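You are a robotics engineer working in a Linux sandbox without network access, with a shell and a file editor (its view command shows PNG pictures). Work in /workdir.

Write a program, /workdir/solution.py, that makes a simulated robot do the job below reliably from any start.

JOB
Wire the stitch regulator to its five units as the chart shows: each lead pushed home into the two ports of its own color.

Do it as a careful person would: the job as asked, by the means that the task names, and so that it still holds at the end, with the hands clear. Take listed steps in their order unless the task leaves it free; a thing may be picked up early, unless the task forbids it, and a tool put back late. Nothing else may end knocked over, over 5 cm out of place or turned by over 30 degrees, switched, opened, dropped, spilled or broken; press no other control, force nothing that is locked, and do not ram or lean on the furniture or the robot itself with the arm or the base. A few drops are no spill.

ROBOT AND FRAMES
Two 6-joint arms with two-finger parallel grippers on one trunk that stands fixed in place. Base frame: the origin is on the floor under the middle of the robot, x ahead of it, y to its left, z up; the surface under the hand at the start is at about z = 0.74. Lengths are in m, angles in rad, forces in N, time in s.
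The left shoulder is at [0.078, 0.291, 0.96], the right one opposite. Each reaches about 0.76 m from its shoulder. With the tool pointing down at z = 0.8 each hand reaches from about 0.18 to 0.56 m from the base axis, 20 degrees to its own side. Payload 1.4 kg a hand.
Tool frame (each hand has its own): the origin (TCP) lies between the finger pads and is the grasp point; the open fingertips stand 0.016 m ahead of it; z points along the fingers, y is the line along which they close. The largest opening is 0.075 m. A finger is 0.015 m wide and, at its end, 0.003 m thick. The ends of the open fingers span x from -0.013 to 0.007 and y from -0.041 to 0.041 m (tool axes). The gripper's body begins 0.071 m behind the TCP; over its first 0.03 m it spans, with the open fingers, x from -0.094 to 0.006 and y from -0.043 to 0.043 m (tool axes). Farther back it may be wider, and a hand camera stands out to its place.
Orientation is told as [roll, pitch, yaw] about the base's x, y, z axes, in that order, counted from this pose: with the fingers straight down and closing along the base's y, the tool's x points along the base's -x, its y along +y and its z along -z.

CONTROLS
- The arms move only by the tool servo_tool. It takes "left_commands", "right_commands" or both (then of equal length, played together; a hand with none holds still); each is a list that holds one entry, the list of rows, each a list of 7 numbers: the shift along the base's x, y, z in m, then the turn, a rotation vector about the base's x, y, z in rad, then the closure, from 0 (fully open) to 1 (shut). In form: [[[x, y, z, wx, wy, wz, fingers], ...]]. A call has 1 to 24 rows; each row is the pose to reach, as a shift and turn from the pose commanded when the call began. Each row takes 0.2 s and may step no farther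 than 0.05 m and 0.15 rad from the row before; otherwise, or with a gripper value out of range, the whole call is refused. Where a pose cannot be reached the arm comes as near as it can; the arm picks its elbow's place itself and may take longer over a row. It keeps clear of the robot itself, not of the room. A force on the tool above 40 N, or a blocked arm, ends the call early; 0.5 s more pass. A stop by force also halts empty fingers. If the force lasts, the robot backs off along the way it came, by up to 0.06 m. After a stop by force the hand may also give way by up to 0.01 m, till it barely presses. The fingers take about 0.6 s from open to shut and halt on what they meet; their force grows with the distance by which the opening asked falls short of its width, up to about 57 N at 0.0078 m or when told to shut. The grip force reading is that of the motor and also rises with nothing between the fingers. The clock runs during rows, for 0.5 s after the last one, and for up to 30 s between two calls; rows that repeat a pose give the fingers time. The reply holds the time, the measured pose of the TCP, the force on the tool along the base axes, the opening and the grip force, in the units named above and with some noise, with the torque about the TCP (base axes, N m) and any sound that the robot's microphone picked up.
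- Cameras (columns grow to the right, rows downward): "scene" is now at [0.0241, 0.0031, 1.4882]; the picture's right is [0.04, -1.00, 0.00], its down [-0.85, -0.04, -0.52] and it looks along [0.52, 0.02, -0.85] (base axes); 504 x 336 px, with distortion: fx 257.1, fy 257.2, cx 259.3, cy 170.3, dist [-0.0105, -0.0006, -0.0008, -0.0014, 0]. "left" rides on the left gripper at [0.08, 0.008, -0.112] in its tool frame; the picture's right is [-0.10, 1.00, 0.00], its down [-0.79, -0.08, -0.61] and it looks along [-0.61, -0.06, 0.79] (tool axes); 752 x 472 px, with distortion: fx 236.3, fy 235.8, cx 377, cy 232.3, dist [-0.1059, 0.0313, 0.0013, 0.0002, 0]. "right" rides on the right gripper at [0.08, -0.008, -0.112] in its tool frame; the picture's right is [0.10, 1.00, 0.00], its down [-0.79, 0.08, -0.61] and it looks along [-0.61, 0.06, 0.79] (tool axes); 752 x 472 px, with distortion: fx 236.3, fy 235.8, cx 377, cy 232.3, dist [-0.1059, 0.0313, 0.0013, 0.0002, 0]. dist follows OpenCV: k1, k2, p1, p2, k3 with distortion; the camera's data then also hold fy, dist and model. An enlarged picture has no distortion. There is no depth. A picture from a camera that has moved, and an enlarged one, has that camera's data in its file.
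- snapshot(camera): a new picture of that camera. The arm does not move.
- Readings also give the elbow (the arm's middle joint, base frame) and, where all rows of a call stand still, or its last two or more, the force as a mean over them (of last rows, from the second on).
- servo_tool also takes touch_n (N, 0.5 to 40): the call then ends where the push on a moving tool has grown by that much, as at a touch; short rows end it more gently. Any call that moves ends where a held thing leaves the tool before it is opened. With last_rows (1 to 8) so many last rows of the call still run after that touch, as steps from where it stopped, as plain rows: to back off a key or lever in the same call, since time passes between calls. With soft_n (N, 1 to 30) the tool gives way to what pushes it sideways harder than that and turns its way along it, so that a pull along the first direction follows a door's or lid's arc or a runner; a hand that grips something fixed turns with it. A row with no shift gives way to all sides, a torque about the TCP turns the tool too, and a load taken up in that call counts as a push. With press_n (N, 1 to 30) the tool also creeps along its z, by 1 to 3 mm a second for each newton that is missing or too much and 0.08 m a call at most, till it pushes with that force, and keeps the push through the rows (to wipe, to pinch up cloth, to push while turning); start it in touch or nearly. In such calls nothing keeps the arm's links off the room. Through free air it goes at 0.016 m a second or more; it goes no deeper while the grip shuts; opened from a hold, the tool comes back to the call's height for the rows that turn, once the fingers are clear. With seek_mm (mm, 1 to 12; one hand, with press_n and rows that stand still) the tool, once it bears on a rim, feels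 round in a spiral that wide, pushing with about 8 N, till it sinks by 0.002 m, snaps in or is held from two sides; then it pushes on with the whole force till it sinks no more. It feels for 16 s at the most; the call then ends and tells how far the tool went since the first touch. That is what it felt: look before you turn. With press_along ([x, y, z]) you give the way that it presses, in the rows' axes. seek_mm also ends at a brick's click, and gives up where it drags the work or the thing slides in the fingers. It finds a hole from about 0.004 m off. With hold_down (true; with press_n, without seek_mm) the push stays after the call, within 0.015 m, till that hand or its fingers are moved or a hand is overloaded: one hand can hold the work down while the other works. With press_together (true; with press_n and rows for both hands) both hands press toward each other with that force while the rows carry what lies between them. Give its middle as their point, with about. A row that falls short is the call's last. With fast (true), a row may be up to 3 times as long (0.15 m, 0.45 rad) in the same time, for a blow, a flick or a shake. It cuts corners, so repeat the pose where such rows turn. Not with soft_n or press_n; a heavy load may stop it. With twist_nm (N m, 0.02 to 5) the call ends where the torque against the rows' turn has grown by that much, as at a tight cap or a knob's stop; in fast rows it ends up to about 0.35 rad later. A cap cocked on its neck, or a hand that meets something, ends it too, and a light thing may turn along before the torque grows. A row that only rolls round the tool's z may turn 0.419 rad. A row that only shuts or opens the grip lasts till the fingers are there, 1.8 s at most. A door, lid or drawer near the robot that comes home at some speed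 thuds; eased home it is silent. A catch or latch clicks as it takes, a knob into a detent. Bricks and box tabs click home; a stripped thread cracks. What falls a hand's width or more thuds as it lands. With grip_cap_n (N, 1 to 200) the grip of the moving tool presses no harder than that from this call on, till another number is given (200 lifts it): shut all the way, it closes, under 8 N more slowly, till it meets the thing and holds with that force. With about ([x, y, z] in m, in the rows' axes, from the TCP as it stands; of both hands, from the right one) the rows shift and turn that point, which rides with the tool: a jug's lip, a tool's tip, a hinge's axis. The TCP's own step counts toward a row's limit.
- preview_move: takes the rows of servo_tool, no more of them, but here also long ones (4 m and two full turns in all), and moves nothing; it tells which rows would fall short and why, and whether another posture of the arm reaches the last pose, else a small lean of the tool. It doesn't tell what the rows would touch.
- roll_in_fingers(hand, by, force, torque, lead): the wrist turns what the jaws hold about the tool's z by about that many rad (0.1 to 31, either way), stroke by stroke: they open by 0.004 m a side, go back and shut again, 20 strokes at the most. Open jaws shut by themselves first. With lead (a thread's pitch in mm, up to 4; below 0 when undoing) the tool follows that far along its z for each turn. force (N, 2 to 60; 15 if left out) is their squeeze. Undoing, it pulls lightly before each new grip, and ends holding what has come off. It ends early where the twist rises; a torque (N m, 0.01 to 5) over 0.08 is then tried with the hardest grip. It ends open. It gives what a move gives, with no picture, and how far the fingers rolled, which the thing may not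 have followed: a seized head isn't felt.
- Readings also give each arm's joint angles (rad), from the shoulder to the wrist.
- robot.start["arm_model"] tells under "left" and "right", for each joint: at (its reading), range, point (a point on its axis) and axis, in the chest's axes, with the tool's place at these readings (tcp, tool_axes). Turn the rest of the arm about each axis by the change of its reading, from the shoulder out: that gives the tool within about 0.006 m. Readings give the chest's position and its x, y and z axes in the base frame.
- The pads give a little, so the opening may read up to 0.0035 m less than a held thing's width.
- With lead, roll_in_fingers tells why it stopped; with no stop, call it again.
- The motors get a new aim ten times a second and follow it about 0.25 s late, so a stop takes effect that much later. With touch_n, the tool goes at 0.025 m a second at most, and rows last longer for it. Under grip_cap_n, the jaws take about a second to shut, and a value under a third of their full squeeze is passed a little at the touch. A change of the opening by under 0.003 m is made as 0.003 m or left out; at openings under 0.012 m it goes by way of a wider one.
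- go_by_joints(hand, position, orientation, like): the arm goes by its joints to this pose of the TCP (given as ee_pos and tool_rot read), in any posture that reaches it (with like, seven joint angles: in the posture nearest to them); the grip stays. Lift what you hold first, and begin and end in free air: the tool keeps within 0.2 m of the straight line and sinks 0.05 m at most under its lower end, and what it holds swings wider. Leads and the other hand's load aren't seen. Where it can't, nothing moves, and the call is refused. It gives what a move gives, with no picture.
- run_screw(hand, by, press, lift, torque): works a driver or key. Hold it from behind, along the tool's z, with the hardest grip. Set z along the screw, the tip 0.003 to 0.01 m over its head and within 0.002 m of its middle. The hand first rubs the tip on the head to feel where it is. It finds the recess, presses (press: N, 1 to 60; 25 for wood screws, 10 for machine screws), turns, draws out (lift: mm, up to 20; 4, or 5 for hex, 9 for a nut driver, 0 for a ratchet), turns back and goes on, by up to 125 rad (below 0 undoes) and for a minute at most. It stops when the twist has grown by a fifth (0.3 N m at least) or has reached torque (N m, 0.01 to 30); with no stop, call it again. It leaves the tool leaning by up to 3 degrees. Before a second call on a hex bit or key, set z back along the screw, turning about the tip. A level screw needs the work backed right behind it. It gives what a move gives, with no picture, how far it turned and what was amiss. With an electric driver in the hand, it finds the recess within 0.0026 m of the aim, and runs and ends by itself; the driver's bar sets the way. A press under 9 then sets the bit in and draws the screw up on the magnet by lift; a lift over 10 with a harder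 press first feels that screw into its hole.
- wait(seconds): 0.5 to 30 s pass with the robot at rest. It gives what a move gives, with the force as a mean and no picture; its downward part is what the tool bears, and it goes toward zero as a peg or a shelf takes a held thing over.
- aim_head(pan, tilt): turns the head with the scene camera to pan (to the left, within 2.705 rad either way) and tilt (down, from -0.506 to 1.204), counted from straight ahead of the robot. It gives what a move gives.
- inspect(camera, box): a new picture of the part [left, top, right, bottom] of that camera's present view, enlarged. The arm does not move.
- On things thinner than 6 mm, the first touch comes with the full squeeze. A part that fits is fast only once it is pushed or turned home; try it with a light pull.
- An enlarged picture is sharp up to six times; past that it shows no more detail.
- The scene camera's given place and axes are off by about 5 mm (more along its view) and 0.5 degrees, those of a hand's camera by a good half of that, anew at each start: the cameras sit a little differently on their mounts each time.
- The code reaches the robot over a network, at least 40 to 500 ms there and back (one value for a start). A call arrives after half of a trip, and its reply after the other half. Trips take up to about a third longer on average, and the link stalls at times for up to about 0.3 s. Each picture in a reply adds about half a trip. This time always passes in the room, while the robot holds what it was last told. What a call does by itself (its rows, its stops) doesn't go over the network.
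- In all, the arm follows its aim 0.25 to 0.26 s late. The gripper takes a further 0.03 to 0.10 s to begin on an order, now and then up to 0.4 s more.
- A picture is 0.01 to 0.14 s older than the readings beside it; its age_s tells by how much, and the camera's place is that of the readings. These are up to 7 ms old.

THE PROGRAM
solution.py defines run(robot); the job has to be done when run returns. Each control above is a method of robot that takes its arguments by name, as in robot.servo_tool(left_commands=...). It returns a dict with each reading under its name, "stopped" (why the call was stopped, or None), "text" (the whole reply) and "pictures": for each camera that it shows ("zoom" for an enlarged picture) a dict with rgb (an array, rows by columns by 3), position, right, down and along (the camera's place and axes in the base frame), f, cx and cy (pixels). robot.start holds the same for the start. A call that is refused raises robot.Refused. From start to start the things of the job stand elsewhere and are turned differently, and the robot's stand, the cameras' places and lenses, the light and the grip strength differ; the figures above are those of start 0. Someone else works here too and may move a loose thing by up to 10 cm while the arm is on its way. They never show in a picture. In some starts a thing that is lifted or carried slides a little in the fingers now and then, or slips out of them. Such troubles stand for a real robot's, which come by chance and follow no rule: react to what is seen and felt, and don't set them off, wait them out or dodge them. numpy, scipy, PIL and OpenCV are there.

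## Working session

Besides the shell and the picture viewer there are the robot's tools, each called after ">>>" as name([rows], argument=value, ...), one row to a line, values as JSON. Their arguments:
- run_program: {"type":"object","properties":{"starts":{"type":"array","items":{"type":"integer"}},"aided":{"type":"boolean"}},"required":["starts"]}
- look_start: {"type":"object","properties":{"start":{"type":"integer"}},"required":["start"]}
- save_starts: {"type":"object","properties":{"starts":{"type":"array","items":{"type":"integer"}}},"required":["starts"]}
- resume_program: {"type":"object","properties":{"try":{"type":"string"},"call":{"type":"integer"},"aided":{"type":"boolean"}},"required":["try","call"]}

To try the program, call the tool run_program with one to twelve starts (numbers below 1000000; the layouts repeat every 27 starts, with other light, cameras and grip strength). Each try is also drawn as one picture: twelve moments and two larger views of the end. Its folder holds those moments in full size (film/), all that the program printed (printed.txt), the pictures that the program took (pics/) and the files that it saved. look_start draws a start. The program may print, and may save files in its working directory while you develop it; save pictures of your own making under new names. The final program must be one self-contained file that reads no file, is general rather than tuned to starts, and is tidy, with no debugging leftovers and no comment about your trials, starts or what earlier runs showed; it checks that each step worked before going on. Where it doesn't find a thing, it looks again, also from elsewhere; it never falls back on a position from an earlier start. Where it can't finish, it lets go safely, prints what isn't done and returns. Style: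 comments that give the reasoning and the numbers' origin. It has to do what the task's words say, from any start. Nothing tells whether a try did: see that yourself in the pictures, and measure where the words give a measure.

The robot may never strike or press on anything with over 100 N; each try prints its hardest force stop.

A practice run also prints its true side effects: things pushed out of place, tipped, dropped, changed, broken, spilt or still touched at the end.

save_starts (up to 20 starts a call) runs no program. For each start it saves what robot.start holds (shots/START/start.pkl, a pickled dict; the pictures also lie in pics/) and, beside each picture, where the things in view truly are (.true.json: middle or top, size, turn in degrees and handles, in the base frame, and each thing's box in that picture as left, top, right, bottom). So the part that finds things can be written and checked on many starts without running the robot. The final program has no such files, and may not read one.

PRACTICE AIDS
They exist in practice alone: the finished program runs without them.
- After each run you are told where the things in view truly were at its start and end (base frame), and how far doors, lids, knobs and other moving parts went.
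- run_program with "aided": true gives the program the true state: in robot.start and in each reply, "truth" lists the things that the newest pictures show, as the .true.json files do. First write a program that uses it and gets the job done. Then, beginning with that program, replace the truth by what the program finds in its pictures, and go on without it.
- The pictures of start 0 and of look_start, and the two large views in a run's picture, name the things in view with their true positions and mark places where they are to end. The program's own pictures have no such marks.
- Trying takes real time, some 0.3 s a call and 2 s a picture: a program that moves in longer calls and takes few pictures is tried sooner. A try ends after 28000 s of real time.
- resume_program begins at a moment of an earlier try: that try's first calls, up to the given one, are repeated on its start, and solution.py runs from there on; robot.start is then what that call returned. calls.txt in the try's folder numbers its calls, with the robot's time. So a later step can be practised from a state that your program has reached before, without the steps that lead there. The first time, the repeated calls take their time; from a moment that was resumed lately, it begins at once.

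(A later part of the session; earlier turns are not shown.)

```bash
cd /workdir && cat src/j_skills.py
```

```text
# ---------------------------------------------------------------------------
# What a hand does
# ---------------------------------------------------------------------------
PADS = np.array([0, 0, 0.010])                      # tool frame: the middle of the patch by which a plug is held
PLATE_DEPTH = 0.0005                                # how deep a tip seems to be that leans on a port's plate
STIFFNESS = np.array([80, 80, 80, 10, 10, 10.0])    # of the joints, N m per rad, from their give under known pushes


class Worker:
    """Carries out steps with one hand."""

    def __init__(self, hand, space):
        self.hand, self.space, self.row = hand, space, space.row
        self.calibrated = False
        self.held = None                    # the pose of the plug in the tool's frame
        self.lifted = None                  # the tool's pose over the spot where it took that plug
        self.seen = None                    # the pose of the plug that was last seen from near
        self.colour = self.port = None      # of the plug in work

    def travel(self, goal, height=CARRY):
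        path = self.space.route(self.hand, goal, height)
        if path is None:
            raise Setback("no free way")
        self.hand.follow(path)

    def calibrate(self):
        """The camera's seat on the hand from the fingers, then the arm's errors from views of the row."""
        hand = self.hand
        hand.opening = OPENING
        for x, y, yaw in ((-0.19, 0.2, 0), (-0.17, 0.12, -25), (-0.20, 0.28, 20)):
            self.travel(aim(self.row([x, y * hand.side, 0.09]), np.radians(yaw) * hand.side, 0))
            hand.look()
            view = hand.look(hand.tool.p, 3)
            tool, share = fit_fingers(view, hand.tool, hand.side)
            note(hand.name, "fingers", d6(tool - hand.tool), round(share, 2))  #DBG
            if share > 0.6:
                hand.mount = tool.inv() @ view.pose
                break
        else:
            raise Setback("the fingers were not made out")
        sightings = 0
        for x, y, z, yaw, pitch in ((-0.12, 0.2, 0.06, 0, 25), (-0.07, 0.06, 0.045, -15, 30), (-0.08, 0.22, 0.045, 20, 15),
                                    (-0.09, 0.12, 0.05, 0, 35), (-0.10, 0.26, 0.05, -15, 30)):
            self.travel(aim(self.row([x, y * hand.side, z]), np.radians(yaw) * hand.side, np.radians(pitch)))
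            sightings += self.sight()
            if sightings == 3:
                break
        if sightings < 2:
            raise Setback("the hand's camera did not find the ports")
        self.calibrated = True

    def sight(self):
        view = self.hand.look()
        before = view.pose  #DBG
        fits = self.hand.sight_row(view, self.row)
        if fits is None or not self.calibrated: note("  sight", fits, d6(view.pose - before))  #DBG
        return fits is not None

    # --- taking and laying ---
    def see(self, plug, search=False):
        """A new look at a plug on the table; with search, one that may lie 3 cm from where it is thought."""
        view = self.hand.look(plug.p, 3 if search else 4)
        fit, share = refine_plug(view, self.colour, plug, search)
        note("  see", self.colour, fmt(self.row.inv() @ fit), round(share, 2), off_truth(fit, self.colour))  #DBG
        if share < 0.35:
            raise Setback("the plug is not where it was seen")
        self.seen = fit
        return fit

    def grasp_on(self, plug, backward, pitch):
        """The tool's pose on a plug as seen. The pads square a plug that is rolled by a few degrees, but
        catch it by its edges if it lies aslant on a cable: then the hand slants with it, as far as it can."""
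        roll, nose, heading = Rotation.from_matrix(plug.R).as_euler("xyz")
        tilt = np.array([wrap(4 * roll) / 4, nose])
        tilt = np.sign(tilt) * np.clip(np.abs(tilt) - np.radians([4, 1.5]), 0, np.radians([15, 8]))
        for part in (1, 0.5, 0):
            slanted = Pose(plug.p, Rotation.from_euler("xyz", [*(part * tilt), heading]).as_matrix())
            pose = grasp_pose(slanted, backward, pitch)
            if self.space.allows(self.hand, pose, 0):
                return pose
        raise Setback("the plug lies otherwise than planned")

    def is_round(self, plug, backward, pitch):
        """Whether the open fingers stand where they are to close."""
        miss = turn(-Z * plug.heading()) @ (self.hand.tool.p - self.grasp_on(plug, backward, pitch).p)
        note("  grasp miss", (miss * 1e3).round(1), self.hand.force)  #DBG
        return (np.abs(miss + Z * 0.0005) < ([0.005, 0.005, 0.0035] if self.port is None else [0.0035, 0.005, 0.0025])).all()

    def take(self, step):
        """Looks from ever nearer while the fingers come down. Returns whether the plug is held flat."""
        hand, grasp = self.hand, (step.backward, step.pitch)
        hand.opening = GRASP_OPENING
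        self.travel(self.grasp_on(step.plug, *grasp).shifted(Z * 0.04), CARRY + 0.04)
        plug = self.see(step.plug, search=True)
        if abs(wrap(plug.heading() - step.plug.heading())) > 0.6:
            raise Setback("the plug lies otherwise than planned")
        for attempt in range(4):
            if attempt % 2 == 0:
                hand.move(self.grasp_on(plug, *grasp).shifted(Z * 0.016), step=0.015)
                plug = self.see(plug)
            hand.move(self.grasp_on(plug, *grasp), step=0.008, touching=True)
            plug = self.see(plug)
            if self.is_round(plug, *grasp):
                return self.close_on(plug, step.backward, anyhow=True)
        raise Setback("the fingers did not get round the plug")

    def take_anew(self, spot, pitch):
        """Sets the held plug down and takes it with this pitch. The fingers stay close on both sides, so that
        the cable cannot swing it away meanwhile; it may still push or pull it along them."""
        hand = self.hand
        self.set_down(spot)
        plug = hand.tool @ self.held
        plug = level([*plug.p[:2], TABLE + BODY[2]], plug.heading())
        before = np.arcsin(hand.tool.R[:, 2] @ plug.R[:, 0])
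        self.loosen(2 * BODY[1] + 0.003)
        hand.move(*[grasp_pose(plug, False, between) for between in np.linspace(before, pitch, 4)[1:]], step=0.01, touching=True)
        if not self.is_round(plug, False, pitch):
            hand.move(grasp_pose(plug, False, pitch), step=0.005, touching=True)
        self.close_on(plug, False)
        self.lift(0.008, 0.0012)

    def close_on(self, plug, backward, anyhow=False):
        """The pads centre and square the plug; its place along them and its pitch stay as seen. The opening
        reads 1 mm less than the width of what is held; a cable that is caught as well adds 1.5 mm or more.
        With anyhow, a plug that is held on its side or by its edges will do. Returns whether it is held flat."""
        hand = self.hand
        seen = hand.tool.inv() @ plug
        along, across = unit(seen.R[:, 0] * [1, 0, 1]), -Y if backward else Y
        why = hand.grip(0)
        note("  width", hand.width, "held", fmt(Pose(seen.p * [1, 0, 1], np.c_[along, across, np.cross(along, across)])), "seen", fmt(seen))  #DBG
        flat, on_side = np.abs(hand.width + 0.001 - 2 * BODY[1:]) < 0.0009
        by_edges = 0.015 < hand.width < 0.0205 and np.abs(seen.R[1, 1:]).min() > np.sin(np.radians(8))
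        if why or not (flat or anyhow and (on_side or by_edges)):
            raise Setback(why or "the fingers do not hold the plug alone")
        self.held = Pose(seen.p * [1, 0, 1], np.c_[along, across, np.cross(along, across)])
        return flat

    def tip_over(self):
        """A plug on its narrow side falls flat once it is rolled by more than 37 degrees. A twist in the cable
        may have stood it up, and would do so again from one of the two sides; so they are tried in turn."""
        hand, plug = self.hand, self.hand.tool @ self.held
        senses = sorted((1, -1), key=lambda sense: self.space.tippings[self.colour, sense])
        for sense, yaw, height in itertools.product(senses, np.radians([0, 30, -30, 60, -60, 90, -90]), (0.010, 0.017, 0.025)):
            goal = Pose(plug.p + Z * height, turn(Z * yaw) @ plug.R @ turn(X * sense * np.radians(55))) @ self.held.inv()
            away = Z * 0.02 - goal.R[:, 2] * 0.025
            path = (self.space.allows(hand, goal, 0.3) and self.space.allows(hand, goal.shifted(away), 0)
                    and hand.path(hand.tool.shifted(Z * height), goal, step=0.015))
            if path and min(self.space.clearance(hand, q) for q in path) > 0:
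                note("  tipping", height, sense, yaw)  #DBG
                self.space.tippings[self.colour, sense] += 1
                hand.follow(path)
                self.let_go(away)
                return

    def set_down(self, spot, run_up=0.0):
        """Lowers the held plug onto the spot, coming from this far behind it."""
        goal = spot.shifted(Z * (min(self.seen.p[2] - spot.p[2], 0.002) - 0.001)) @ self.held.inv()
        before = goal.shifted(0.012 * Z - run_up * spot.R[:, 0])
        self.travel(before if self.space.allows(self.hand, before, 0.3) else goal.shifted(0.012 * Z))
        self.hand.move(goal, step=0.01, touching=True)

    def loosen(self, opening):
        hand = self.hand
        hand.opening, hand.pull = opening, np.zeros(6)
        hand.send([hand.q] * 3)
        self.held = None

    def let_go(self, away):
        self.loosen(GRASP_OPENING)
        self.hand.move(self.hand.tool.shifted(away), step=0.02)

    # --- plugging in ---
    def fit_held(self, doubts, front=True, guess=level([0, 0, 0], 0), view=None):
        """The held plug's pose in the tool's frame as the camera sees it, and the share of its outline that fits."""
        hand = self.hand
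        view = view or hand.look(hand.tool(self.held.p), 5)

        def hidden(points, places):
            x, y, _ = hand.tool.inv()(places).T         # the pads sink in and hide a little of the sides
            return (np.abs(y) > BODY[1] - 0.0018) & (x < FINGERTIP[0] + 0.001) | (not front) & (points[:, 0] > 0)

        fit, share = fit_plug(view, hand.tool @ self.held @ guess, self.colour, doubts, hidden=hidden)
        return hand.tool.inv() @ fit, share

    def lift(self, along=0.002, across=0.002):
        self.lifted = self.hand.tool.shifted(Z * 0.035)
        self.hand.move(self.lifted, step=0.015)
        self.measure_hold(along, across)

    def measure_hold(self, along=0.002, across=0.002):
        """Over the table, where its outline is plain: how the plug sits, as it may have slid or tipped.
        Given is how far it may be from where it is thought, along and across its length."""
        view = self.hand.look(self.hand.tool(self.held.p), 5)
        held, share = self.fit_held([along, 0.001, across, 0.01, 0.035, 0.005], view=view)
        if share < 0.75:
            guesses = [Pose([x, 0, z], turn(Y * pitch)) for x, z, pitch in
                       ((0, 0, 0), (0, -0.005, 0), (0, 0.005, 0), (0.012, 0, 0), (-0.012, 0, 0), (0, -0.002, 0.25), (0, 0.002, -0.25))]
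            held, share = max([(held, share + 0.1)] + [
                self.fit_held([0.004 + along, 0.001, 2 * across, 0.01, 0.2, 0.005], guess=guess, view=view)
                for guess in guesses], key=lambda item: item[1])
        note("  hold", d6(self.held.inv() @ held - level([0, 0, 0], 0)), round(share, 2), self.hand.width)  #DBG
        if share > 0.4:
            self.held = held

    def has_slid(self):
        """Before the port, whose plate has the plug's own colour, only the plug's rear can be told."""
        held, share = self.fit_held([0.0002, 0.001, 0.003, 0.002, 0.002, 0.002], front=False)
        note("  slid?", d6(self.held.inv() @ held - level([0, 0, 0], 0)), round(share, 2), self.hand.width)  #DBG
        return np.linalg.norm(held.p - self.held.p) > 0.001 if share > 0.5 else self.colour != "black"

    def tip(self):
        """The pose of the held plug's tip in the tool's frame."""
        return self.held @ level([BODY[0] + TIPS[self.colour][0], 0, 0], 0)

    def tool_at(self, depth, aside=(0, 0), pitch=0.0):
        """The tool's pose that has the held plug's tip at this depth in the port."""
        return self.port @ Pose([depth, *aside], turn(Y * pitch)) @ self.tip().inv()

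    def tip_place(self):
        return (self.port.inv() @ self.hand.tool @ self.tip()).p

    def press(self, depth, loads, aside=(0, 0), pitch=0.0):
        """Rows that lean on the plug with these forces (N, along the port's axes). Each joint is sent beyond
        its place by just what gives that force at the tip, so the soft arm does not cock the plug."""
        hand, port = self.hand, self.port
        q = hand.joints_for(self.tool_at(depth, aside, pitch), hand.q)
        J = hand.jacobian(q + hand.offsets(q), port([depth, *aside]) - hand.errors[10:])
        give = J[:3].T @ port.R / STIFFNESS[:, None]
        lead = hand.pull + 0.6 * FRICTION * np.tanh(np.linalg.solve(J, np.r_[port.R[:, 0], 0, 0, 0]) / 0.5)
        hand.send([q + lead + give @ load for load in loads], fast=True)

    def touch_plate(self):
        """The camera tells least well how far along its line of sight the plug sits; that may be 5 mm off.
        A touch on the plate beside the mouth tells it. To show the same outline from 1 mm farther off,
        the plug has to be pitched by 0.45 degrees."""
        hand, aside = self.hand, (0.008 * self.hand.side, 0)
        hand.move(self.tool_at(-0.010, aside), self.tool_at(-0.004, aside), self.tool_at(0.001, aside), step=0.005, touching=True)
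        self.press(0.001, [[force, 0, 0] for force in (3, 6, 8, 8, 5, 3)], aside)
        self.sight()
        note_tip("plate", self)  #DBG
        depth, across, _ = self.tip_place()
        if abs(across) > 0.005:
            tip, farther = self.tip(), np.clip(PLATE_DEPTH - depth, -0.007, 0.007)
            ray = -tip.inv()(hand.mount.p)
            self.held = tip @ Pose(farther * ray / ray[0], turn(-Y * 8 * farther)) @ tip.inv() @ self.held
        hand.move(self.tool_at(-0.009, aside), self.tool_at(-0.011), step=0.007)

    def enter(self):
        """From just before the port, brings the tip into its mouth, which takes it from 1.5 mm off. The arm
        lands within a millimetre or so. A tip that meets the rim is drawn back and tried again, in the end
        a little to each side. Returns whether it is in."""
        hand = self.hand
        for aside in 0.0018 * np.array([(0, 0), (0, 0), (0, 0.5), (0, -1), (1, 0.5), (-1, 0.5)]):
            hand.move(self.tool_at(-0.005, aside), step=0.005)
            note_tip("at 4", self)  #DBG
            hand.move(self.tool_at(0.003, aside), step=0.002, touching=True)
            note_tip("in", self)  #DBG
            way = aside - self.tip_place()[1:]
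            way *= 2 / max(np.linalg.norm(way), 0.001)
            self.press(0.001, [[force, *(way * part)] for force, part in
                               ((1.5, 0.5), (2.5, 1), (2.5, 1), (4, 1), (7, 0.5), (10, 0), (10, 0), (6, 0), (3, 0))])
            least = 0.0016 if np.linalg.norm(self.tip_place()[1:]) < 0.0015 else 0.0028
            if self.colour == "red":            # its long pin slides in freely for 11 mm
                note_tip("feel red", self)  #DBG
                hand.move(self.tool_at(0.014), step=0.002, touching=True)
                least = 0.006
            self.sight()
            note_tip("feel 0", self)  #DBG
            if self.tip_place()[0] > least:
                return True
            hand.move(self.tool_at(-0.011), step=0.007)
        return False

    def follow_pivot(self):
        """A plug that is guided by its port turns between the pads. Its axis runs through the port's mouth,
        which tells by how much. The first 0.4 mm of a miss are put down to play and error of sight."""
        tip = self.port.inv() @ self.hand.tool @ self.tip()
        miss = tip.p[2] - tip.p[0] * tip.R[2, 0]
        angle = np.sign(miss) * max(abs(miss) - 0.0004, 0) / self.port.inv()(self.hand.tool(PADS))[0]
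        pivot = turn(-Y * np.clip(angle, -0.12, 0.12))
        self.held = Pose(PADS - pivot @ PADS, pivot) @ self.held

    def push_home(self, pushes=7):
        """A plug takes up to 24 N. Cocked by 2 degrees it wedges, so it is set straight before each push, and
        in later pushes tilted a little either way. Over 20 N the command lies so far ahead that a push of more
        than 0.6 s would count as a blocked arm. Returns whether the plug snapped in."""
        hand, length = self.hand, TIPS[self.colour][0]
        for attempt, (force, pitch) in enumerate(((19, 0), (24, 0), (24, 0), (24, -1), (24, 1), (27, -2), (27, 2))[:pushes]):
            depth, pitch = min(self.tip_place()[0], length), np.radians(pitch)
            if depth > 0.003:
                self.follow_pivot()
            elif attempt == 2:                  # it has not got past the mouth
                break
            if np.linalg.norm((self.tool_at(depth, pitch=pitch) - hand.tool)[3:]) > np.radians(0.7):
                hand.move(self.tool_at(depth, pitch=pitch), step=0.002, touching=True)
                note_tip("straight", self)  #DBG
            loads = [[f, 0, 0] for f in (5, 10, 15, 18, force, force, 18, force, force, 18, 12, 7, 3)]
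            self.press(min(depth + 0.004, length), loads, pitch=pitch)
            if "snap" in hand.heard or "click" in hand.heard:
                note_tip(f"push {force}", self)  #DBG
                return True
            self.sight()
            note_tip(f"push {force}", self)  #DBG
        return False

    def release(self, number):
        hand = self.hand
        self.space.filled.add(number)
        self.space.first_seen[number] = {}
        hand.send([hand.q + 0.3 * hand.lag, hand.q])
        self.let_go(Z * 0.045 - self.port.R[:, 0] * 0.015)
        note("  released", tip_truth(self.colour, self.port))  #DBG

    def sits_well(self):
        """Whether the pads have the plug's rear half, and the hand has room when the plug is home."""
        x, _, z = self.held.inv()(PADS)
        home = self.hand.joints_for(self.tool_at(TIPS[self.colour][0]))
        return (-0.0135 < x < 0 and -0.003 < z < 0.0075 and self.hand.room(home) > 0.03
                and self.space.clearance(self.hand, home) > -0.002)

    def plug_in(self, number):
        """Takes the held plug to its port. Whenever something is amiss, it goes back over the spot where the
        plug was picked up, to see how it sits, and to take it anew if need be."""
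        hand, length = self.hand, TIPS[self.colour][0]
        for attempt in range(4):
            if not self.sits_well():
                if attempt >= 2:
                    break
                plug = hand.tool @ self.held
                self.take_anew(level([*plug.p[:2], TABLE + BODY[2]], plug.heading()), PLUGGING_PITCH[number])
                continue
            self.travel(self.tool_at(-0.028, (0, 0.008)))
            self.sight()
            if attempt >= 2 or not self.has_slid():
                self.touch_plate()
                if self.enter():
                    if self.push_home():
                        self.space.snapped.add(number)
                    if number in self.space.snapped or self.tip_place()[0] > length - 0.001:
                        self.release(number)
                        return
                    hand.move(self.tool_at(-0.008), step=0.004, touching=True)
            hand.move(self.tool_at(-0.028, (0, 0.004)), step=0.01)
            self.travel(self.lifted)
            self.measure_hold()
        raise Setback("the plug did not go in")

    def push_again(self, number, plug):
        """For a plug that stands in its port but is not home. The port tells where it is."""
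        hand, goal = self.hand, grasp_pose(plug, False, PLUGGING_PITCH[number])
        hand.opening = GRASP_OPENING
        self.travel(goal.shifted(Z * 0.045 - self.port.R[:, 0] * 0.015), CARRY + 0.04)
        for height in (0.02, 0.007, 0):
            self.sight()
            hand.move(goal.shifted(Z * height), step=0.01)
        self.close_on(plug, False)
        if self.push_home(3 if number in self.space.snapped else 7):
            self.space.snapped.add(number)
        self.release(number)

    def do(self, step):
        self.colour, self.seen = step.colour, None
        self.port = None if step.port is None else self.space.port(step.port)
        self.hand.reset_command()
        if not self.calibrated:
            self.calibrate()
        if step.port in self.space.filled:
            self.push_again(step.port, step.plug)
            return
        flat = self.take(step)
        if step.port is None:
            self.set_down(step.spot, 0.025)             # the run-up draws the cable straight
        if not flat:
            self.tip_over()
        elif step.port is None:
            self.let_go(Z * 0.05)
        else:
            if step.spot:
                self.take_anew(step.spot, PLUGGING_PITCH[step.port])
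            else:
                self.lift()
            self.plug_in(step.port)

    def put_down(self):
        """Sets what is held onto the table, clear of the ports."""
        hand = self.hand
        plug = hand.tool @ self.held
        place = self.row.inv()(plug.p)
        if place[0] > -0.11 and abs(wrap(plug.heading() - self.row.heading())) < 0.5:
            hand.move(hand.tool.shifted(self.row.R[:, 0] * (-0.11 - place[0])), step=0.015, touching=True)
        for short in (0, 0.005, 0.01, 0.02):
            goal = hand.tool.shifted(Z * (TABLE + BODY[2] + short - plug.p[2]))
            if self.space.allows(hand, goal, -0.5):
                hand.move(goal, step=0.015, touching=True)
                return

    def withdraw(self):
        """From wherever a step ended: lays down what is held, lets go and parks. A stop on the way is
        no reason to stay."""
        hand = self.hand
        with suppress(Setback):
            if self.held and hand.width > 0.008:
                self.put_down()
        with suppress(Setback):
            if hand.opening < GRASP_OPENING:
                self.let_go(Z * 0.05)
        for _ in range(3):
            with suppress(Setback):
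                hand.follow(self.space.way_out(hand))
                break
```

```bash
cd /workdir && cat src/k_run.py
```

```text
# ---------------------------------------------------------------------------
# The job
# ---------------------------------------------------------------------------
STEPS = 70                                  # a smooth run takes about 25


class Job:
    def __init__(self, robot):
        self.robot, self.head = robot, Head(robot)
        self.hands = [Hand(robot, name, robot.start["arm_model"][name]) for name in ("left", "right")]
        self.space = self.layout = None
        self.near = []                      # plugs as a hand's camera has seen them since the last change

    def clear_view(self):
        for hand in self.hands:
            with suppress(Setback):
                hand.follow(hand.path(park_pose(hand)) or hand.swing(park_pose(hand), hand.q))

    def find_row(self):
        for number in range(len(HEAD_POSES)):
            self.head.aim(number)
            row = self.head.find_row()
            if row:
                return row
        raise Setback("the row of ports was not found")

    def survey(self, look):
        """Looks the table over and returns the loose plugs by colour. Later looks are taken with the head
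        turned otherwise, and accept fainter plugs."""
        self.head.aim(look)
        layout = self.layout = Layout(self.head, self.space, least=1.1 - 0.08 * look)
        loose = {}
        for colour in COLOURS:
            plugs = layout.plugs[colour]
            # A plug has been pulled out if its port shows none and one too many lies clearly on the table.
            for number in self.space.filled & set(ports_of(colour)):
                if layout.seated[number][1] < 0.4 and sum(score > 1.5 for score, _ in plugs) > len(self.space.empty(colour)):
                    self.space.filled.discard(number)
                    self.space.snapped.discard(number)
            loose[colour] = [next((seen for seen in self.near[::-1] if np.linalg.norm(seen.p - plug.p) < 0.008
                                   and abs(wrap(seen.heading() - plug.heading())) < 0.3), plug)
                             for _, plug in plugs[:len(self.space.empty(colour))]]
        note_layout(self.space.row, layout, loose)  #DBG
        return loose

    def choose(self, planner):
        """The next step, or None if all is done or nothing more can be done."""
        for look in range(5):
            loose = self.survey(look)
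            step = planner.pushing(self.layout) or planner.next_step(self.layout, loose, look < 2)
            if step or len(self.space.filled) == len(PORTS):
                return step
        return None

    def work(self):
        self.clear_view()
        self.space = Space(self.find_row())
        note("row", fmt(self.space.row))  #DBG
        preset(self)  #DBG
        workers = {hand: Worker(hand, self.space) for hand in self.hands}
        planner = Planner(self.hands, self.space)
        for _ in range(STEPS):
            step = self.choose(planner)
            if step is None:
                return
            note_step(self.space.row, step, locals())  #DBG
            worker = workers[step.hand]
            planner.tried.append(step)
            try:
                worker.do(step)
                self.near = []
            except Setback as setback:
                note("SETBACK", setback)  #DBG
                planner.failures[step.colour] += 1
                self.near += [level([*worker.seen.p[:2], TABLE + BODY[2]], worker.seen.heading())] if worker.seen else []
            finally:
                worker.withdraw()
        self.survey(0)

    def undone(self):
        """What is left to do, in words."""
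        if self.layout is None:
            return ["no lead is plugged in"]
        short = self.layout.not_home(self.space)
        return [f"the {colour} lead is not home in {'the regulator' if abs(along) < 0.12 else 'its unit'}"
                for number, (colour, along) in enumerate(PORTS) if number not in self.space.filled or number in short]


def run(robot):
    job = Job(robot)
    try:
        job.work()
    except (Setback, robot.Refused) as reason:
        print("Stopped:", reason)
    undone = job.undone()
    print("Not done: " + "; ".join(undone) + "." if undone else "All ten plugs are home.")
```

```bash
cd /workdir && cat src/a_geo.py src/b_see.py
```

```text
import itertools
from collections import Counter, namedtuple
from contextlib import suppress

import cv2
import numpy as np
from scipy.linalg import block_diag
from scipy.ndimage import gaussian_filter1d, map_coordinates
from scipy.spatial.distance import cdist
from scipy.spatial.transform import Rotation

# ---------------------------------------------------------------------------
# The things of the job, in metres, as measured in enlarged pictures.
# ---------------------------------------------------------------------------
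TABLE = 0.74
# The units stand fixed in one row. Each port: its colour and its place along the row,
# counted to the left from the regulator's middle port.
PORTS = [("black", 0.335), ("yellow", 0.255), ("green", 0.178),
         ("black", 0.100), ("yellow", 0.050), ("green", 0.0), ("blue", -0.050), ("red", -0.100),
         ("blue", -0.205), ("red", -0.315)]
PORT_Z = TABLE + 0.042
PLATE = np.array([0.01505, 0.01355])        # half width and height of a port's plate, inside its white frame
COLOURS = ["black", "yellow", "green", "blue", "red"]

X, Y, Z = np.eye(3)
DOWN = np.diag([-1.0, 1.0, -1.0])           # the tool's axes at roll = pitch = yaw = 0


def turn(vector):
    return cv2.Rodrigues(np.asarray(vector, float))[0]


def turn_of(matrix):
    return Rotation.from_matrix(matrix).as_rotvec()


def unit(vector):
    return vector / np.linalg.norm(vector, axis=-1, keepdims=True)


def wrap(angle):
    return (angle + np.pi) % (2 * np.pi) - np.pi


class Pose:
    """A place p and axes R (as columns). Small changes are 6 numbers: a shift and a turn about p."""

    def __init__(self, p, R):
        self.p, self.R = np.array(p, float), np.array(R, float)

    def __matmul__(self, other):
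        return Pose(self.p + self.R @ other.p, self.R @ other.R)

    def __call__(self, points):
        return np.asarray(points) @ self.R.T + self.p

    def __sub__(self, other):
        return np.r_[self.p - other.p, turn_of(self.R @ other.R.T)]

    def __add__(self, change):
        return Pose(self.p + change[:3], turn(change[3:]) @ self.R)

    def shifted(self, shift):
        return Pose(self.p + shift, self.R)

    def inv(self):
        return Pose(-self.R.T @ self.p, self.R.T)

    def heading(self):
        return np.arctan2(self.R[1, 0], self.R[0, 0])


def level(p, heading):
    return Pose(p, turn(Z * heading))



def aim(p, yaw, pitch):
    """A tool pose: turned by yaw about the vertical, with the fingers leaning forward by pitch."""
    return Pose(p, turn(Z * yaw) @ turn(-Y * pitch) @ DOWN)

# ---------------------------------------------------------------------------
# Pictures
# ---------------------------------------------------------------------------
# Each colour's hue and half width of hue (degrees), and the saturation that it has at least.
HUES = {"yellow": (52, 26, 0.33), "green": (128, 42, 0.24), "blue": (218, 38, 0.3), "red": (356, 28, 0.35)}


class View:
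    """A picture with its lens, and the camera's pose (axes: right, down, along)."""

    def __init__(self, picture, balance=None):
        rgb = np.asarray(picture["rgb"], "f4")[..., :3]
        if balance is None:
            # The light parts of a whole picture are mostly table, which is taken as grey.
            light = rgb.min(2)
            table = np.median(rgb[light >= np.percentile(light, 75)], axis=0) + 1
            balance = table.mean() / table
        self.rgb, self.balance = rgb * balance, balance
        u, _, v = np.linalg.svd(np.array([picture["right"], picture["down"], picture["along"]], float).T)
        self.told = self.pose = Pose(picture["position"], u @ v)
        self.f = np.array([picture["f"], picture.get("fy", picture["f"])], float)
        self.centre = np.array([picture["cx"], picture["cy"]]) - 0.5     # given from the pixels' corners
        self.dist = np.array(picture.get("dist", np.zeros(5)), float)
        self.maps = {}

    def project(self, points, pose=None):
        pose = pose or self.pose
        seen = (np.asarray(points) - pose.p) @ pose.R
        depth = np.maximum(seen[..., 2], 1e-3)
        a, b = seen[..., 0] / depth, seen[..., 1] / depth
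        k1, k2, p1, p2, _ = self.dist
        r = a * a + b * b
        gain = 1 + r * (k1 + r * k2) if k2 >= 0 else 1 + k1 * np.minimum(r, 4) + k2 * np.minimum(r, 4) ** 2
        return np.stack([a * gain + 2 * p1 * a * b + p2 * (r + 2 * a * a),
                         b * gain + p1 * (r + 2 * b * b) + 2 * p2 * a * b], -1) * self.f + self.centre

    def inside(self, uv, margin=1):
        height, width = self.rgb.shape[:2]
        return ((uv > margin) & (uv < np.array([width, height]) - 1 - margin)).all(-1)

    def warp(self, image, points):
        uv = np.clip(self.project(points), -9, 9999).astype("f4")
        return cv2.remap(image, uv[..., 0], uv[..., 1], cv2.INTER_LINEAR), self.inside(uv)

    def map(self, name):
        """'white': the weakest channel. A colour's name: 0 to 1, how much each pixel has that colour."""
        if name not in self.maps:
            rgb = cv2.GaussianBlur(self.rgb, (0, 0), 0.6)
            if name == "white":
                value = rgb.min(2)
            else:
                # Saturation and hue, so that shade matters little; the 25 keeps the grain of dark parts out.
                strength = (rgb.max(2) - rgb.min(2)) / (rgb.max(2) + 25)
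                hue, width, full = HUES[name]
                off = np.abs((cv2.cvtColor(rgb, cv2.COLOR_RGB2HSV)[..., 0] - hue + 180) % 360 - 180)
                value = np.clip(1.5 * strength / full - 0.5, 0, 1) * np.clip((width - off) / 10, 0, 1)
            self.maps[name] = value
        return self.maps[name]


class Camera:
    def __init__(self, robot, name):
        self.robot, self.name, self.lens = robot, name, None

    def whole(self):
        picture = self.robot.snapshot(camera=self.name)["pictures"][self.name]
        self.lens = View(picture, self.lens and self.lens.balance)
        return self.lens

    def enlarged(self, pose, at, zoom):
        """An enlarged picture round a point, for a camera that now has this pose."""
        size = np.array(self.lens.rgb.shape[1::-1])
        half = size / (2 * zoom)
        middle = np.clip(self.lens.project(at, pose), half, size - half)
        box = [int(v) for v in (*(middle - half), *(middle + half))]
        return View(self.robot.inspect(camera=self.name, box=box)["pictures"]["zoom"], self.lens.balance)


def sample(image, uv):
    return map_coordinates(image, [uv[..., 1], uv[..., 0]], order=1, mode="nearest")


def solve(residual, spread, information, start=None, steps=6):
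    """Robust Gauss-Newton. residual(x) has errors of about spread, with outliers; x has the prior mean 0
    and the given information matrix. Returns x, the data's own information and the last residuals."""
    x = np.zeros(len(information)) if start is None else np.array(start, float)
    for _ in range(steps):
        r = residual(x)
        J = np.stack([residual(x + d) - r for d in np.eye(len(x)) * 1e-6], 1) / 1e-6
        weight = 1 / (spread ** 2 + r ** 2)
        H = J.T @ (J * weight[:, None])
        x = x - np.linalg.solve(H + information, J.T @ (weight * r) + information @ x)
    return x, H, residual(x)


def information_of(*deviations):
    return np.diag(1 / np.hstack(deviations) ** 2)


def strongest(profiles, offsets):
    """Where each profile peaks (between its samples, by a parabola), and how high."""
    rows = np.arange(len(profiles))
    k = profiles[:, 1:-1].argmax(1) + 1
    a, b, c = profiles[rows, k - 1], profiles[rows, k], profiles[rows, k + 1]
    between = np.clip(0.5 * (a - c) / np.minimum(a - 2 * b + c, -1e-9), -1, 1)
    return offsets[k] + between * (offsets[1] - offsets[0]), np.where((b >= a) & (b >= c), b, 0)


# ---------------------------------------------------------------------------
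# The row of ports. Its frame: origin in the regulator's middle port, x into the ports, y along the row.
# ---------------------------------------------------------------------------
def plate_spots(view, row, reach):
    """The middles of the coloured plates, each sought within reach of where it is expected."""
    step = 0.001
    span = np.arange(-reach - 0.02, reach + 0.02 + step / 2, step)
    a, b = np.abs(np.meshgrid(*[np.arange(-0.02, 0.02 + step / 2, step)] * 2))
    ring = ((a < PLATE[0]) & (b < PLATE[1]) & ((a > 0.006) | (b > 0.004))).astype("f4")
    pattern = ring / ring.sum() - (1 - ring) / (1 - ring).sum()
    points, spots = [], []
    for colour, along in PORTS:
        if colour == "black":
            continue
        ys, zs = np.meshgrid(span + along, span)
        flat, _ = view.warp(view.map(colour), row(np.stack([0 * ys, ys, zs], -1)))
        _, score, _, (i, k) = cv2.minMaxLoc(cv2.matchTemplate(flat, pattern, cv2.TM_CCORR))
        if score > 0.45:
            points.append(row([0, along, 0]))
            spots.append(view.project(row([0, along + i * step - reach, k * step - reach])))
    return np.array(points), np.array(spots)


def frame_edges(view, row, pose, reach):
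    """Points on the inner edge of the plates' white frames: the model's point, the pixel found for it,
    the edge's normal there, and 2 * port + (1 if upright). Only edges with the plate's colour inside and
    white outside count."""
    t = np.linspace(-0.85, 0.85, 8)
    sides = [((s, u), (s, 0)) for s in (-1, 1) for u in t] + [((u, s), (0, s)) for s in (-1, 1) for u in t]
    spot = np.array([[0, along + a * PLATE[0], b * PLATE[1]] for _, along in PORTS for (a, b), _ in sides])
    out = np.array([[0, a, b] for _ in PORTS for _, (a, b) in sides], float)
    port = np.repeat(np.arange(len(PORTS)), len(sides))
    offsets = np.arange(-reach, reach + 1e-9, 0.0001)
    uv = view.project(row(spot[:, None] + offsets[:, None] * out[:, None]), pose)
    white = view.map("white")
    found, rise = strongest(gaussian_filter1d(sample(white, uv), 2, axis=1, order=1), offsets)

    def pixel(shift):
        return view.project(row(spot + (found + shift)[:, None] * out), pose)

    edge, inner, line = pixel(0), pixel(-0.0017), pixel(0.0006)
    good = view.inside(uv).all(1) & (rise > 0) & (sample(white, line) > 1.25 * sample(white, inner) + 8)
    good &= np.linalg.norm(edge - inner, axis=1) > 0.7
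    colours = np.array([colour for colour, _ in PORTS])[port]
    for colour in COLOURS[1:]:
        has = sample(view.map(colour), inner) > 0.3
        good &= np.where(colours == colour, has, ~has | (colours != "black"))
    good &= (colours != "black") | (sample(white, pixel(0.0026)) < 0.8 * sample(white, line))
    tangent = view.project(row(spot + found[:, None] * out + 1e-3 * np.cross(out, X)), pose) - edge
    normal = unit(tangent[:, ::-1] * [1, -1] + 1e-9)
    normal *= np.sign((normal * (edge - inner)).sum(1, keepdims=True))
    return row(spot)[good], edge[good], normal[good], (2 * port + (out[:, 1] != 0))[good]


def fit_row(view, row, covariance, reach=0.0):
    """The camera's pose as the ports show it. Returns the change of view.pose, the picture's information
    on it and the number of edge points that fit at each port; None if too little of the row is seen."""
    prior = np.linalg.inv(covariance)
    change = np.zeros(6)
    if reach:
        points, spots = plate_spots(view, row, reach)
        if len(points):
            pixel = view.f[0] / np.linalg.norm(points - view.pose.p, axis=1)
            change, _, _ = solve(lambda x: ((view.project(points, view.pose + x) - spots) / pixel[:, None]).ravel(),
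                                 0.002, prior, steps=12)
    # Blur draws the thin frame's inner edge inward; that shift, in pixels, is fitted as a seventh number.
    prior, change = block_diag(prior, 4.0 if view.dist.any() else 50.0), np.r_[change, 0]
    for band in (0.005, 0.003, 0.0015, 0.0012):
        points, edge, normal, kind = frame_edges(view, row, view.pose + change[:6], band)
        if len(points) < 16:
            return None
        spread = max(0.35, 0.12 * band * view.f[0] / np.linalg.norm(points - view.pose.p, axis=1).min())
        change, H, error = solve(lambda x: ((view.project(points, view.pose + x[:6]) - edge) * normal).sum(1) - x[6],
                                 spread, prior, change, 4)
    fitting = np.abs(error) < 0.8
    fits = np.bincount(kind[fitting], minlength=2 * len(PORTS)).reshape(-1, 2).min(1)    # both ways, at each port
    information = H[:6, :6] - np.outer(H[:6, 6], H[6, :6]) / (H[6, 6] + prior[6, 6])
    return (change[:6], information, fits) if (fits >= 4).sum() >= 2 and fitting.mean() > 0.7 else None
```

```bash
cd /workdir && cat src/e_hand.py src/f_room.py
```

```text
# ---------------------------------------------------------------------------
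# An arm with its hand and camera
# ---------------------------------------------------------------------------
JOINTS = [0, 1, 3, 4, 5, 6]                 # the readings' third joint is a dummy
# A moving joint trails its command by this much (rad), its friction over its stiffness.
FRICTION = np.array([0.004, 0.0112, 0.0092, 0.0075, 0.009, 0.006])


class Setback(Exception):
    """A step did not work out; the text says how."""


class Hand:
    """All poses that go in and out are true ones, in the frame of the table and the row of ports. The
    difference to the readings (joint offsets, sag, the stand) is learnt from each picture of the row."""

    def __init__(self, robot, name, model):
        self.robot, self.name, self.side = robot, name, 1 if name == "left" else -1
        chest = np.array(robot.start["chest position"])
        self.home_q = np.array(model["at"])[JOINTS]
        self.limits = np.array(model["range"])[JOINTS]
        self.points = np.array(model["point"])[JOINTS] + chest
        self.axes = unit(np.array(model["axis"])[JOINTS])
        u, _, v = np.linalg.svd(np.array(model["tool_axes"]).T)
        self.home = Pose(model["tcp"] + chest, u @ v)
        self.told_mount = Pose([0.08, 0.0078 * self.side, -0.1116],
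                               turn([-0.4962, -0.5471, 1.6016] if self.side > 0 else [-0.5327, -0.4841, 1.4156]))
        self.mount, self.camera = self.told_mount, Camera(robot, name)
        # Errors: 6 joint offsets, the give of 4 joints under the arm's weight (rad per N m), the stand's shift.
        self.errors = np.r_[np.zeros(6), 0.001, 0.005, 0.005, 0.005, np.zeros(3)]
        self.doubt = np.diag(np.r_[0.02, 0.015, 0.02, 0.03, 0.03, 0.04, 0.001, 0.003, 0.01, 0.015, 0.010, 0.008, 0.003] ** 2)
        self.rest = self.sighted = np.zeros(6)
        self.pull = np.zeros(6)             # what a cable's pull adds to the lag of the soft wrist joints
        self.opening = OPENING
        self.update(robot.start)
        self.command = self.reading
        self.heard = ""

    # --- kinematics ---
    def chain(self, q):
        """The tool's pose at joint angles q, and each joint's point and axis."""
        R, shift, points, axes = np.eye(3), np.zeros(3), [], []
        for point, axis, angle in zip(self.points, self.axes, q - self.home_q):
            points.append(R @ point + shift)
            axes.append(R @ axis)
            R = R @ turn(axis * angle)
            shift = points[-1] - R @ point
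        return Pose(shift, R) @ self.home, np.array(points), np.array(axes)

    def jacobian(self, q, at=None):
        tool, points, axes = self.chain(q)
        return np.vstack([np.cross(axes, (tool.p if at is None else at) - points).T, axes.T])

    def invert(self, tool, q):
        """Joint angles near q for a pose in the arm's own frame (limits aside), and how far they miss it."""
        scale = np.array([1, 1, 1, 0.2, 0.2, 0.2])
        for _ in range(30):
            now, points, axes = self.chain(q)
            miss = (tool - now) * scale
            if np.linalg.norm(miss) < 2e-5:
                break
            J = np.vstack([np.cross(axes, now.p - points).T, 0.2 * axes.T])
            step = J.T @ np.linalg.solve(J @ J.T + 1e-5 * np.eye(6), miss)
            q = q + step * min(1, 0.5 / np.abs(step).max())
            q[2] = max(q[2], 0.2)               # keeps the elbow on its side of the stretched arm
        return q, np.linalg.norm(miss)

    def error_terms(self, q):
        """How each of the first ten errors shows in the joint angles at q. The masses are rough."""
        tool, points, axes = self.chain(q)
        masses = [(1.2, points[1:3].mean(0)), (1.0, points[2:4].mean(0)), (0.45, points[4]), (0.4, points[5]),
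                  (0.8, tool([-0.035, 0, -0.11]))]
        loads = [sum(9.81 * m * np.cross(Z, at - points[j]) @ axes[j] for m, at in masses[max(j - 1, 0):])
                 for j in range(6)]
        return np.hstack([np.eye(6), np.diag(loads)[:, 1:5]])

    def offsets(self, q):
        """True joint angles less the readings. What the model left over at the last sighting counts nearby."""
        return self.error_terms(q) @ self.errors[:10] + self.rest * np.exp(-np.sum((q - self.sighted) ** 2) / 0.5)

    def true_at(self, q):
        return self.chain(q + self.offsets(q))[0].shifted(self.errors[10:])

    def joints_for(self, tool, q=None):
        """The joint readings at which the tool truly has this pose, or None if it is out of reach."""
        if q is None:
            # Start from a middle posture that faces the spot, with the wrist rolled the short way.
            facing = np.arctan2(*(tool.p - self.points[0])[1::-1])
            roll = wrap(np.arctan2(-tool.R[0, 1], tool.R[1, 1]) - facing)
            q = np.array([-self.side * facing, 0.6, 1.7, 0.4, 1.57, self.side * roll])
        q, miss = self.invert(tool.shifted(-self.errors[10:]), q)
        return q - self.offsets(q - self.offsets(q)) if miss < 1e-4 else None

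    def room(self, q):
        """How far (rad) the posture is from the nearest joint limit or the stretched elbow."""
        return -1 if q is None else min((q - self.limits[:, 0]).min(), (self.limits[:, 1] - q).min(), q[2] - 0.45)

    # --- state ---
    def update(self, reply):
        self.reading = Pose(reply[self.name + "_ee_pos"],
                            Rotation.from_euler("xyz", reply[self.name + "_tool_rot"]).as_matrix() @ DOWN)
        self.q = self.invert(self.reading, np.array(reply[self.name + "_joint angles"])[JOINTS])[0]
        self.force = np.array(reply[self.name + "_contact_force"])
        self.width = reply[self.name + "_gripper_width"]

    @property
    def tool(self):
        return self.true_at(self.q)

    @property
    def lag(self):
        return self.invert(self.command, self.q)[0] - self.q

    def look(self, at=None, zoom=1):
        """A new picture, whole or enlarged round a point; its pose is the best guess of the true one."""
        view = self.camera.whole() if zoom == 1 else self.camera.enlarged(self.tool @ self.mount, at, zoom)
        self.reading = view.told @ self.told_mount.inv()
        self.q = self.invert(self.reading, self.q)[0]
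        view.pose = self.tool @ self.mount
        return view

    def sight_row(self, view, row):
        """Fits the row in a picture of this hand, sets the picture's pose and learns from it (a Kalman step).
        Returns the count of fitting points at each port, or None."""
        J = np.hstack([self.jacobian(self.q, view.pose.p) @ self.error_terms(self.q), np.eye(6)[:, :3]])
        unsteady = np.diag(np.r_[[0.0015] * 3, [0.005] * 3] ** 2)     # what the errors' model leaves over
        spread = J @ self.doubt @ J.T + unsteady
        unsure = np.trace(spread[3:, 3:]) > 0.02 ** 2
        fit = fit_row(view, row, spread) if np.abs(self.q - self.sighted).max() < 0.1 else None
        fit = fit or fit_row(view, row, 4 * spread, 0.045 if unsure else 0.015)
        if fit is None:
            return None
        change, information, fits = fit
        view.pose = view.pose + change
        self.rest = np.zeros(6)
        if np.abs(self.q - self.sighted).max() > 0.1:       # nearer by, the picture tells nothing new of the model
            gain = self.doubt @ J.T @ np.linalg.inv(spread)
            self.errors = self.errors + gain @ (view.pose - self.tool @ self.mount)
            left = np.linalg.inv(np.linalg.inv(spread) + information)
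            self.doubt = self.doubt - gain @ (spread - left) @ gain.T
        self.sighted = self.q
        self.rest = np.linalg.solve(self.jacobian(self.q, view.pose.p), view.pose - self.tool @ self.mount)
        return fits

    # --- motion ---
    def send(self, aims, fast=False):
        """Plays aims (joint angles as commanded), a row each, or more where the step is longer than a row
        may be. Returns why it stopped, or None."""
        closure = float(np.clip(1 - self.opening / OPENING, 0, 1))
        poses, last = [], self.command
        for aim in aims:
            pose = self.chain(aim)[0]
            step = pose - last
            count = int(max(np.linalg.norm(step[:3]) / 0.048, np.linalg.norm(step[3:]) / 0.145) / (3 if fast else 1)) + 1
            poses += [last + step * (n + 1) / count for n in range(count)]
            last = pose
        self.heard = ""
        while poses:
            # A call takes 24 rows; none of them may turn by half a circle from its start.
            count = 24 if all(np.linalg.norm((pose - self.command)[3:]) < 3 for pose in poses[:24]) else 20
            rows = [[*map(float, pose - self.command), closure] for pose in poses[:count]]
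            try:
                reply = self.robot.servo_tool(**{self.name + "_commands": [rows]}, fast=fast)
            except self.robot.Refused as refusal:
                return f"refused: {refusal}"
            self.update(reply)
            self.heard += str(reply.get("heard") or "")
            self.command, poses = poses[:count][-1], poses[count:]
            if reply["stopped"] or "out of reach" in reply["text"]:
                self.reset_command()
                return reply["stopped"] or "out of reach"
        return None

    def follow(self, path, touching=False):
        """Moves through joint readings, easing into the last. Each joint is led by the lag of its friction,
        on the side it moves to. What the wrist misses in free air is made up for in the next move."""
        before = path[-2] if len(path) > 1 else self.q
        path = path[:-1] + [before + t * (path[-1] - before) for t in (0.65, 0.92, 1)]
        lag, last, aims = self.pull + np.clip(self.lag - self.pull, -FRICTION, FRICTION), self.q, []
        for q in path:
            moves = np.abs(q - last) > 0.0006
            lag, last = np.where(moves, self.pull + np.sign(q - last) * FRICTION, lag), np.where(moves, q, last)
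            aims.append(q + lag)
        why = self.send(aims)
        if why:
            raise Setback(why)
        if not touching:
            self.pull[3:] = np.clip(self.pull + 0.7 * (path[-1] - self.q), -0.02, 0.02)[3:]

    def path(self, *goals, step=0.04, start=None):
        """Joint readings along straight lines through the goals, or None if part of it is out of reach."""
        path, q = [], self.q if start is None else start
        for goal in goals:
            now, end = self.true_at(q), self.joints_for(goal)
            if self.room(end) < -0.1:
                return None
            if path and np.linalg.norm(goal - now) < 0.001:
                continue
            # The turn about the vertical goes the way that the wrist's roll allows, even if it is the long way.
            spin = self.side * ((end[5] - end[0]) - (q[5] - q[0]))
            spin += wrap(np.arctan2(-goal.R[0, 1], goal.R[1, 1]) - np.arctan2(-now.R[0, 1], now.R[1, 1]) - spin)
            tilt = turn_of(turn(-Z * spin) @ goal.R @ now.R.T)
            count = int(max(np.linalg.norm(goal.p - now.p) / step, np.hypot(spin, np.linalg.norm(tilt)) / 0.125)) + 1
            for t in np.arange(1, count + 1) / count:
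                q = self.joints_for(Pose(now.p + t * (goal.p - now.p), turn(Z * spin * t) @ turn(tilt * t) @ now.R), q)
                if q is None or (q < self.limits[:, 0] + 0.01).any() or (q > self.limits[:, 1] - 0.01).any():
                    return None
                path.append(q)
        return path

    def swing(self, goal, start):
        """Joint readings that go evenly from start to those of the goal, or None if that is out of reach."""
        end = self.joints_for(goal)
        return list(np.linspace(start, end, int(np.abs(end - start).max() / 0.09) + 2)[1:]) if self.room(end) > 0 else None

    def move(self, *goals, step=0.04, touching=False):
        path = self.path(*goals, step=step)
        if path is None:
            raise Setback("out of reach")
        self.follow(path, touching)

    def grip(self, opening):
        self.opening = opening
        return self.send([self.q + self.lag] * 2)

    def reset_command(self):
        """Rows count from the commanded pose, which a stop of either arm leaves unknown. Naming a pose
        outright mends that."""
        pose = self.command = self.reading
        angles = Rotation.from_matrix(pose.R @ DOWN).as_euler("xyz")
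        with suppress(self.robot.Refused):
            self.update(self.robot.go_by_joints(hand=self.name, position=pose.p.tolist(), orientation=angles.tolist(),
                                                like=np.insert(self.q, 2, 0).tolist()))

# ---------------------------------------------------------------------------
# The head's camera: where the row stands, and where the plugs lie
# ---------------------------------------------------------------------------
HEAD_POSES = [(0, 0.95), (0, 0.85), (0.12, 1.05), (-0.12, 1.0)]     # pan, tilt


def search_row(view):
    """The row's rough pose: the level one, facing the robot, that puts most colour onto its plates."""
    xs, ys, headings = np.meshgrid(np.arange(0.42, 0.68, 0.004), np.arange(-0.3, 0.3, 0.004), np.radians(np.arange(-12, 13, 1.5)))
    score = 0
    for colour, along in PORTS:
        if colour != "black":
            image = cv2.GaussianBlur(view.map(colour), (0, 0), 1.5)
            spots = np.stack([xs - along * np.sin(headings), ys + along * np.cos(headings), 0 * xs + PORT_Z], -1)
            score = score + np.minimum(sample(image, view.project(spots)), 0.7)
    best = np.unravel_index(score.argmax(), score.shape)
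    return level([xs[best], ys[best], PORT_Z], headings[best]) if score[best] > 2.0 else None


class Head:
    """The scene camera. Its own small error of pose is learnt together with the row's pose."""

    def __init__(self, robot):
        self.robot, self.camera, self.error = robot, Camera(robot, "scene"), np.zeros(6)
        self.aimed = None

    def aim(self, number):
        pose = HEAD_POSES[number % len(HEAD_POSES)]
        if pose != self.aimed:
            self.robot.aim_head(pan=pose[0], tilt=pose[1])
            self.aimed = pose
            self.look()

    def look(self, at=None, zoom=1):
        view = self.camera.whole() if zoom == 1 else self.camera.enlarged(self.camera.lens.told + self.error, at, zoom)
        view.pose = view.told + self.error
        return view

    def find_row(self):
        row = search_row(self.camera.lens)
        if row is None:
            return None
        views = [self.look(row([0, along, 0]), 4) for along in (0.13, -0.14)]
        sights = [(view, *plate_spots(view, row, 0.015)) for view in views]
        if min(len(points) for _, points, _ in sights) < 3:
            return None

        def moved(x):
            return level(row.p + np.r_[x[6:8], 0], row.heading() + x[8])

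        def misses(x):
            return np.concatenate([(view.project(moved(x)(row.inv()(points)), view.told + x[:6]) - spots).ravel()
                                   for view, points, spots in sights])

        # The camera is specified to about 5 mm and half a degree.
        x, _, error = solve(misses, 1.0, information_of([0.005] * 3, [0.009] * 3, 0.05, 0.05, 0.2), steps=10)
        self.error = x[:6]
        return moved(x) if np.median(np.abs(error)) < 1.5 else None
```

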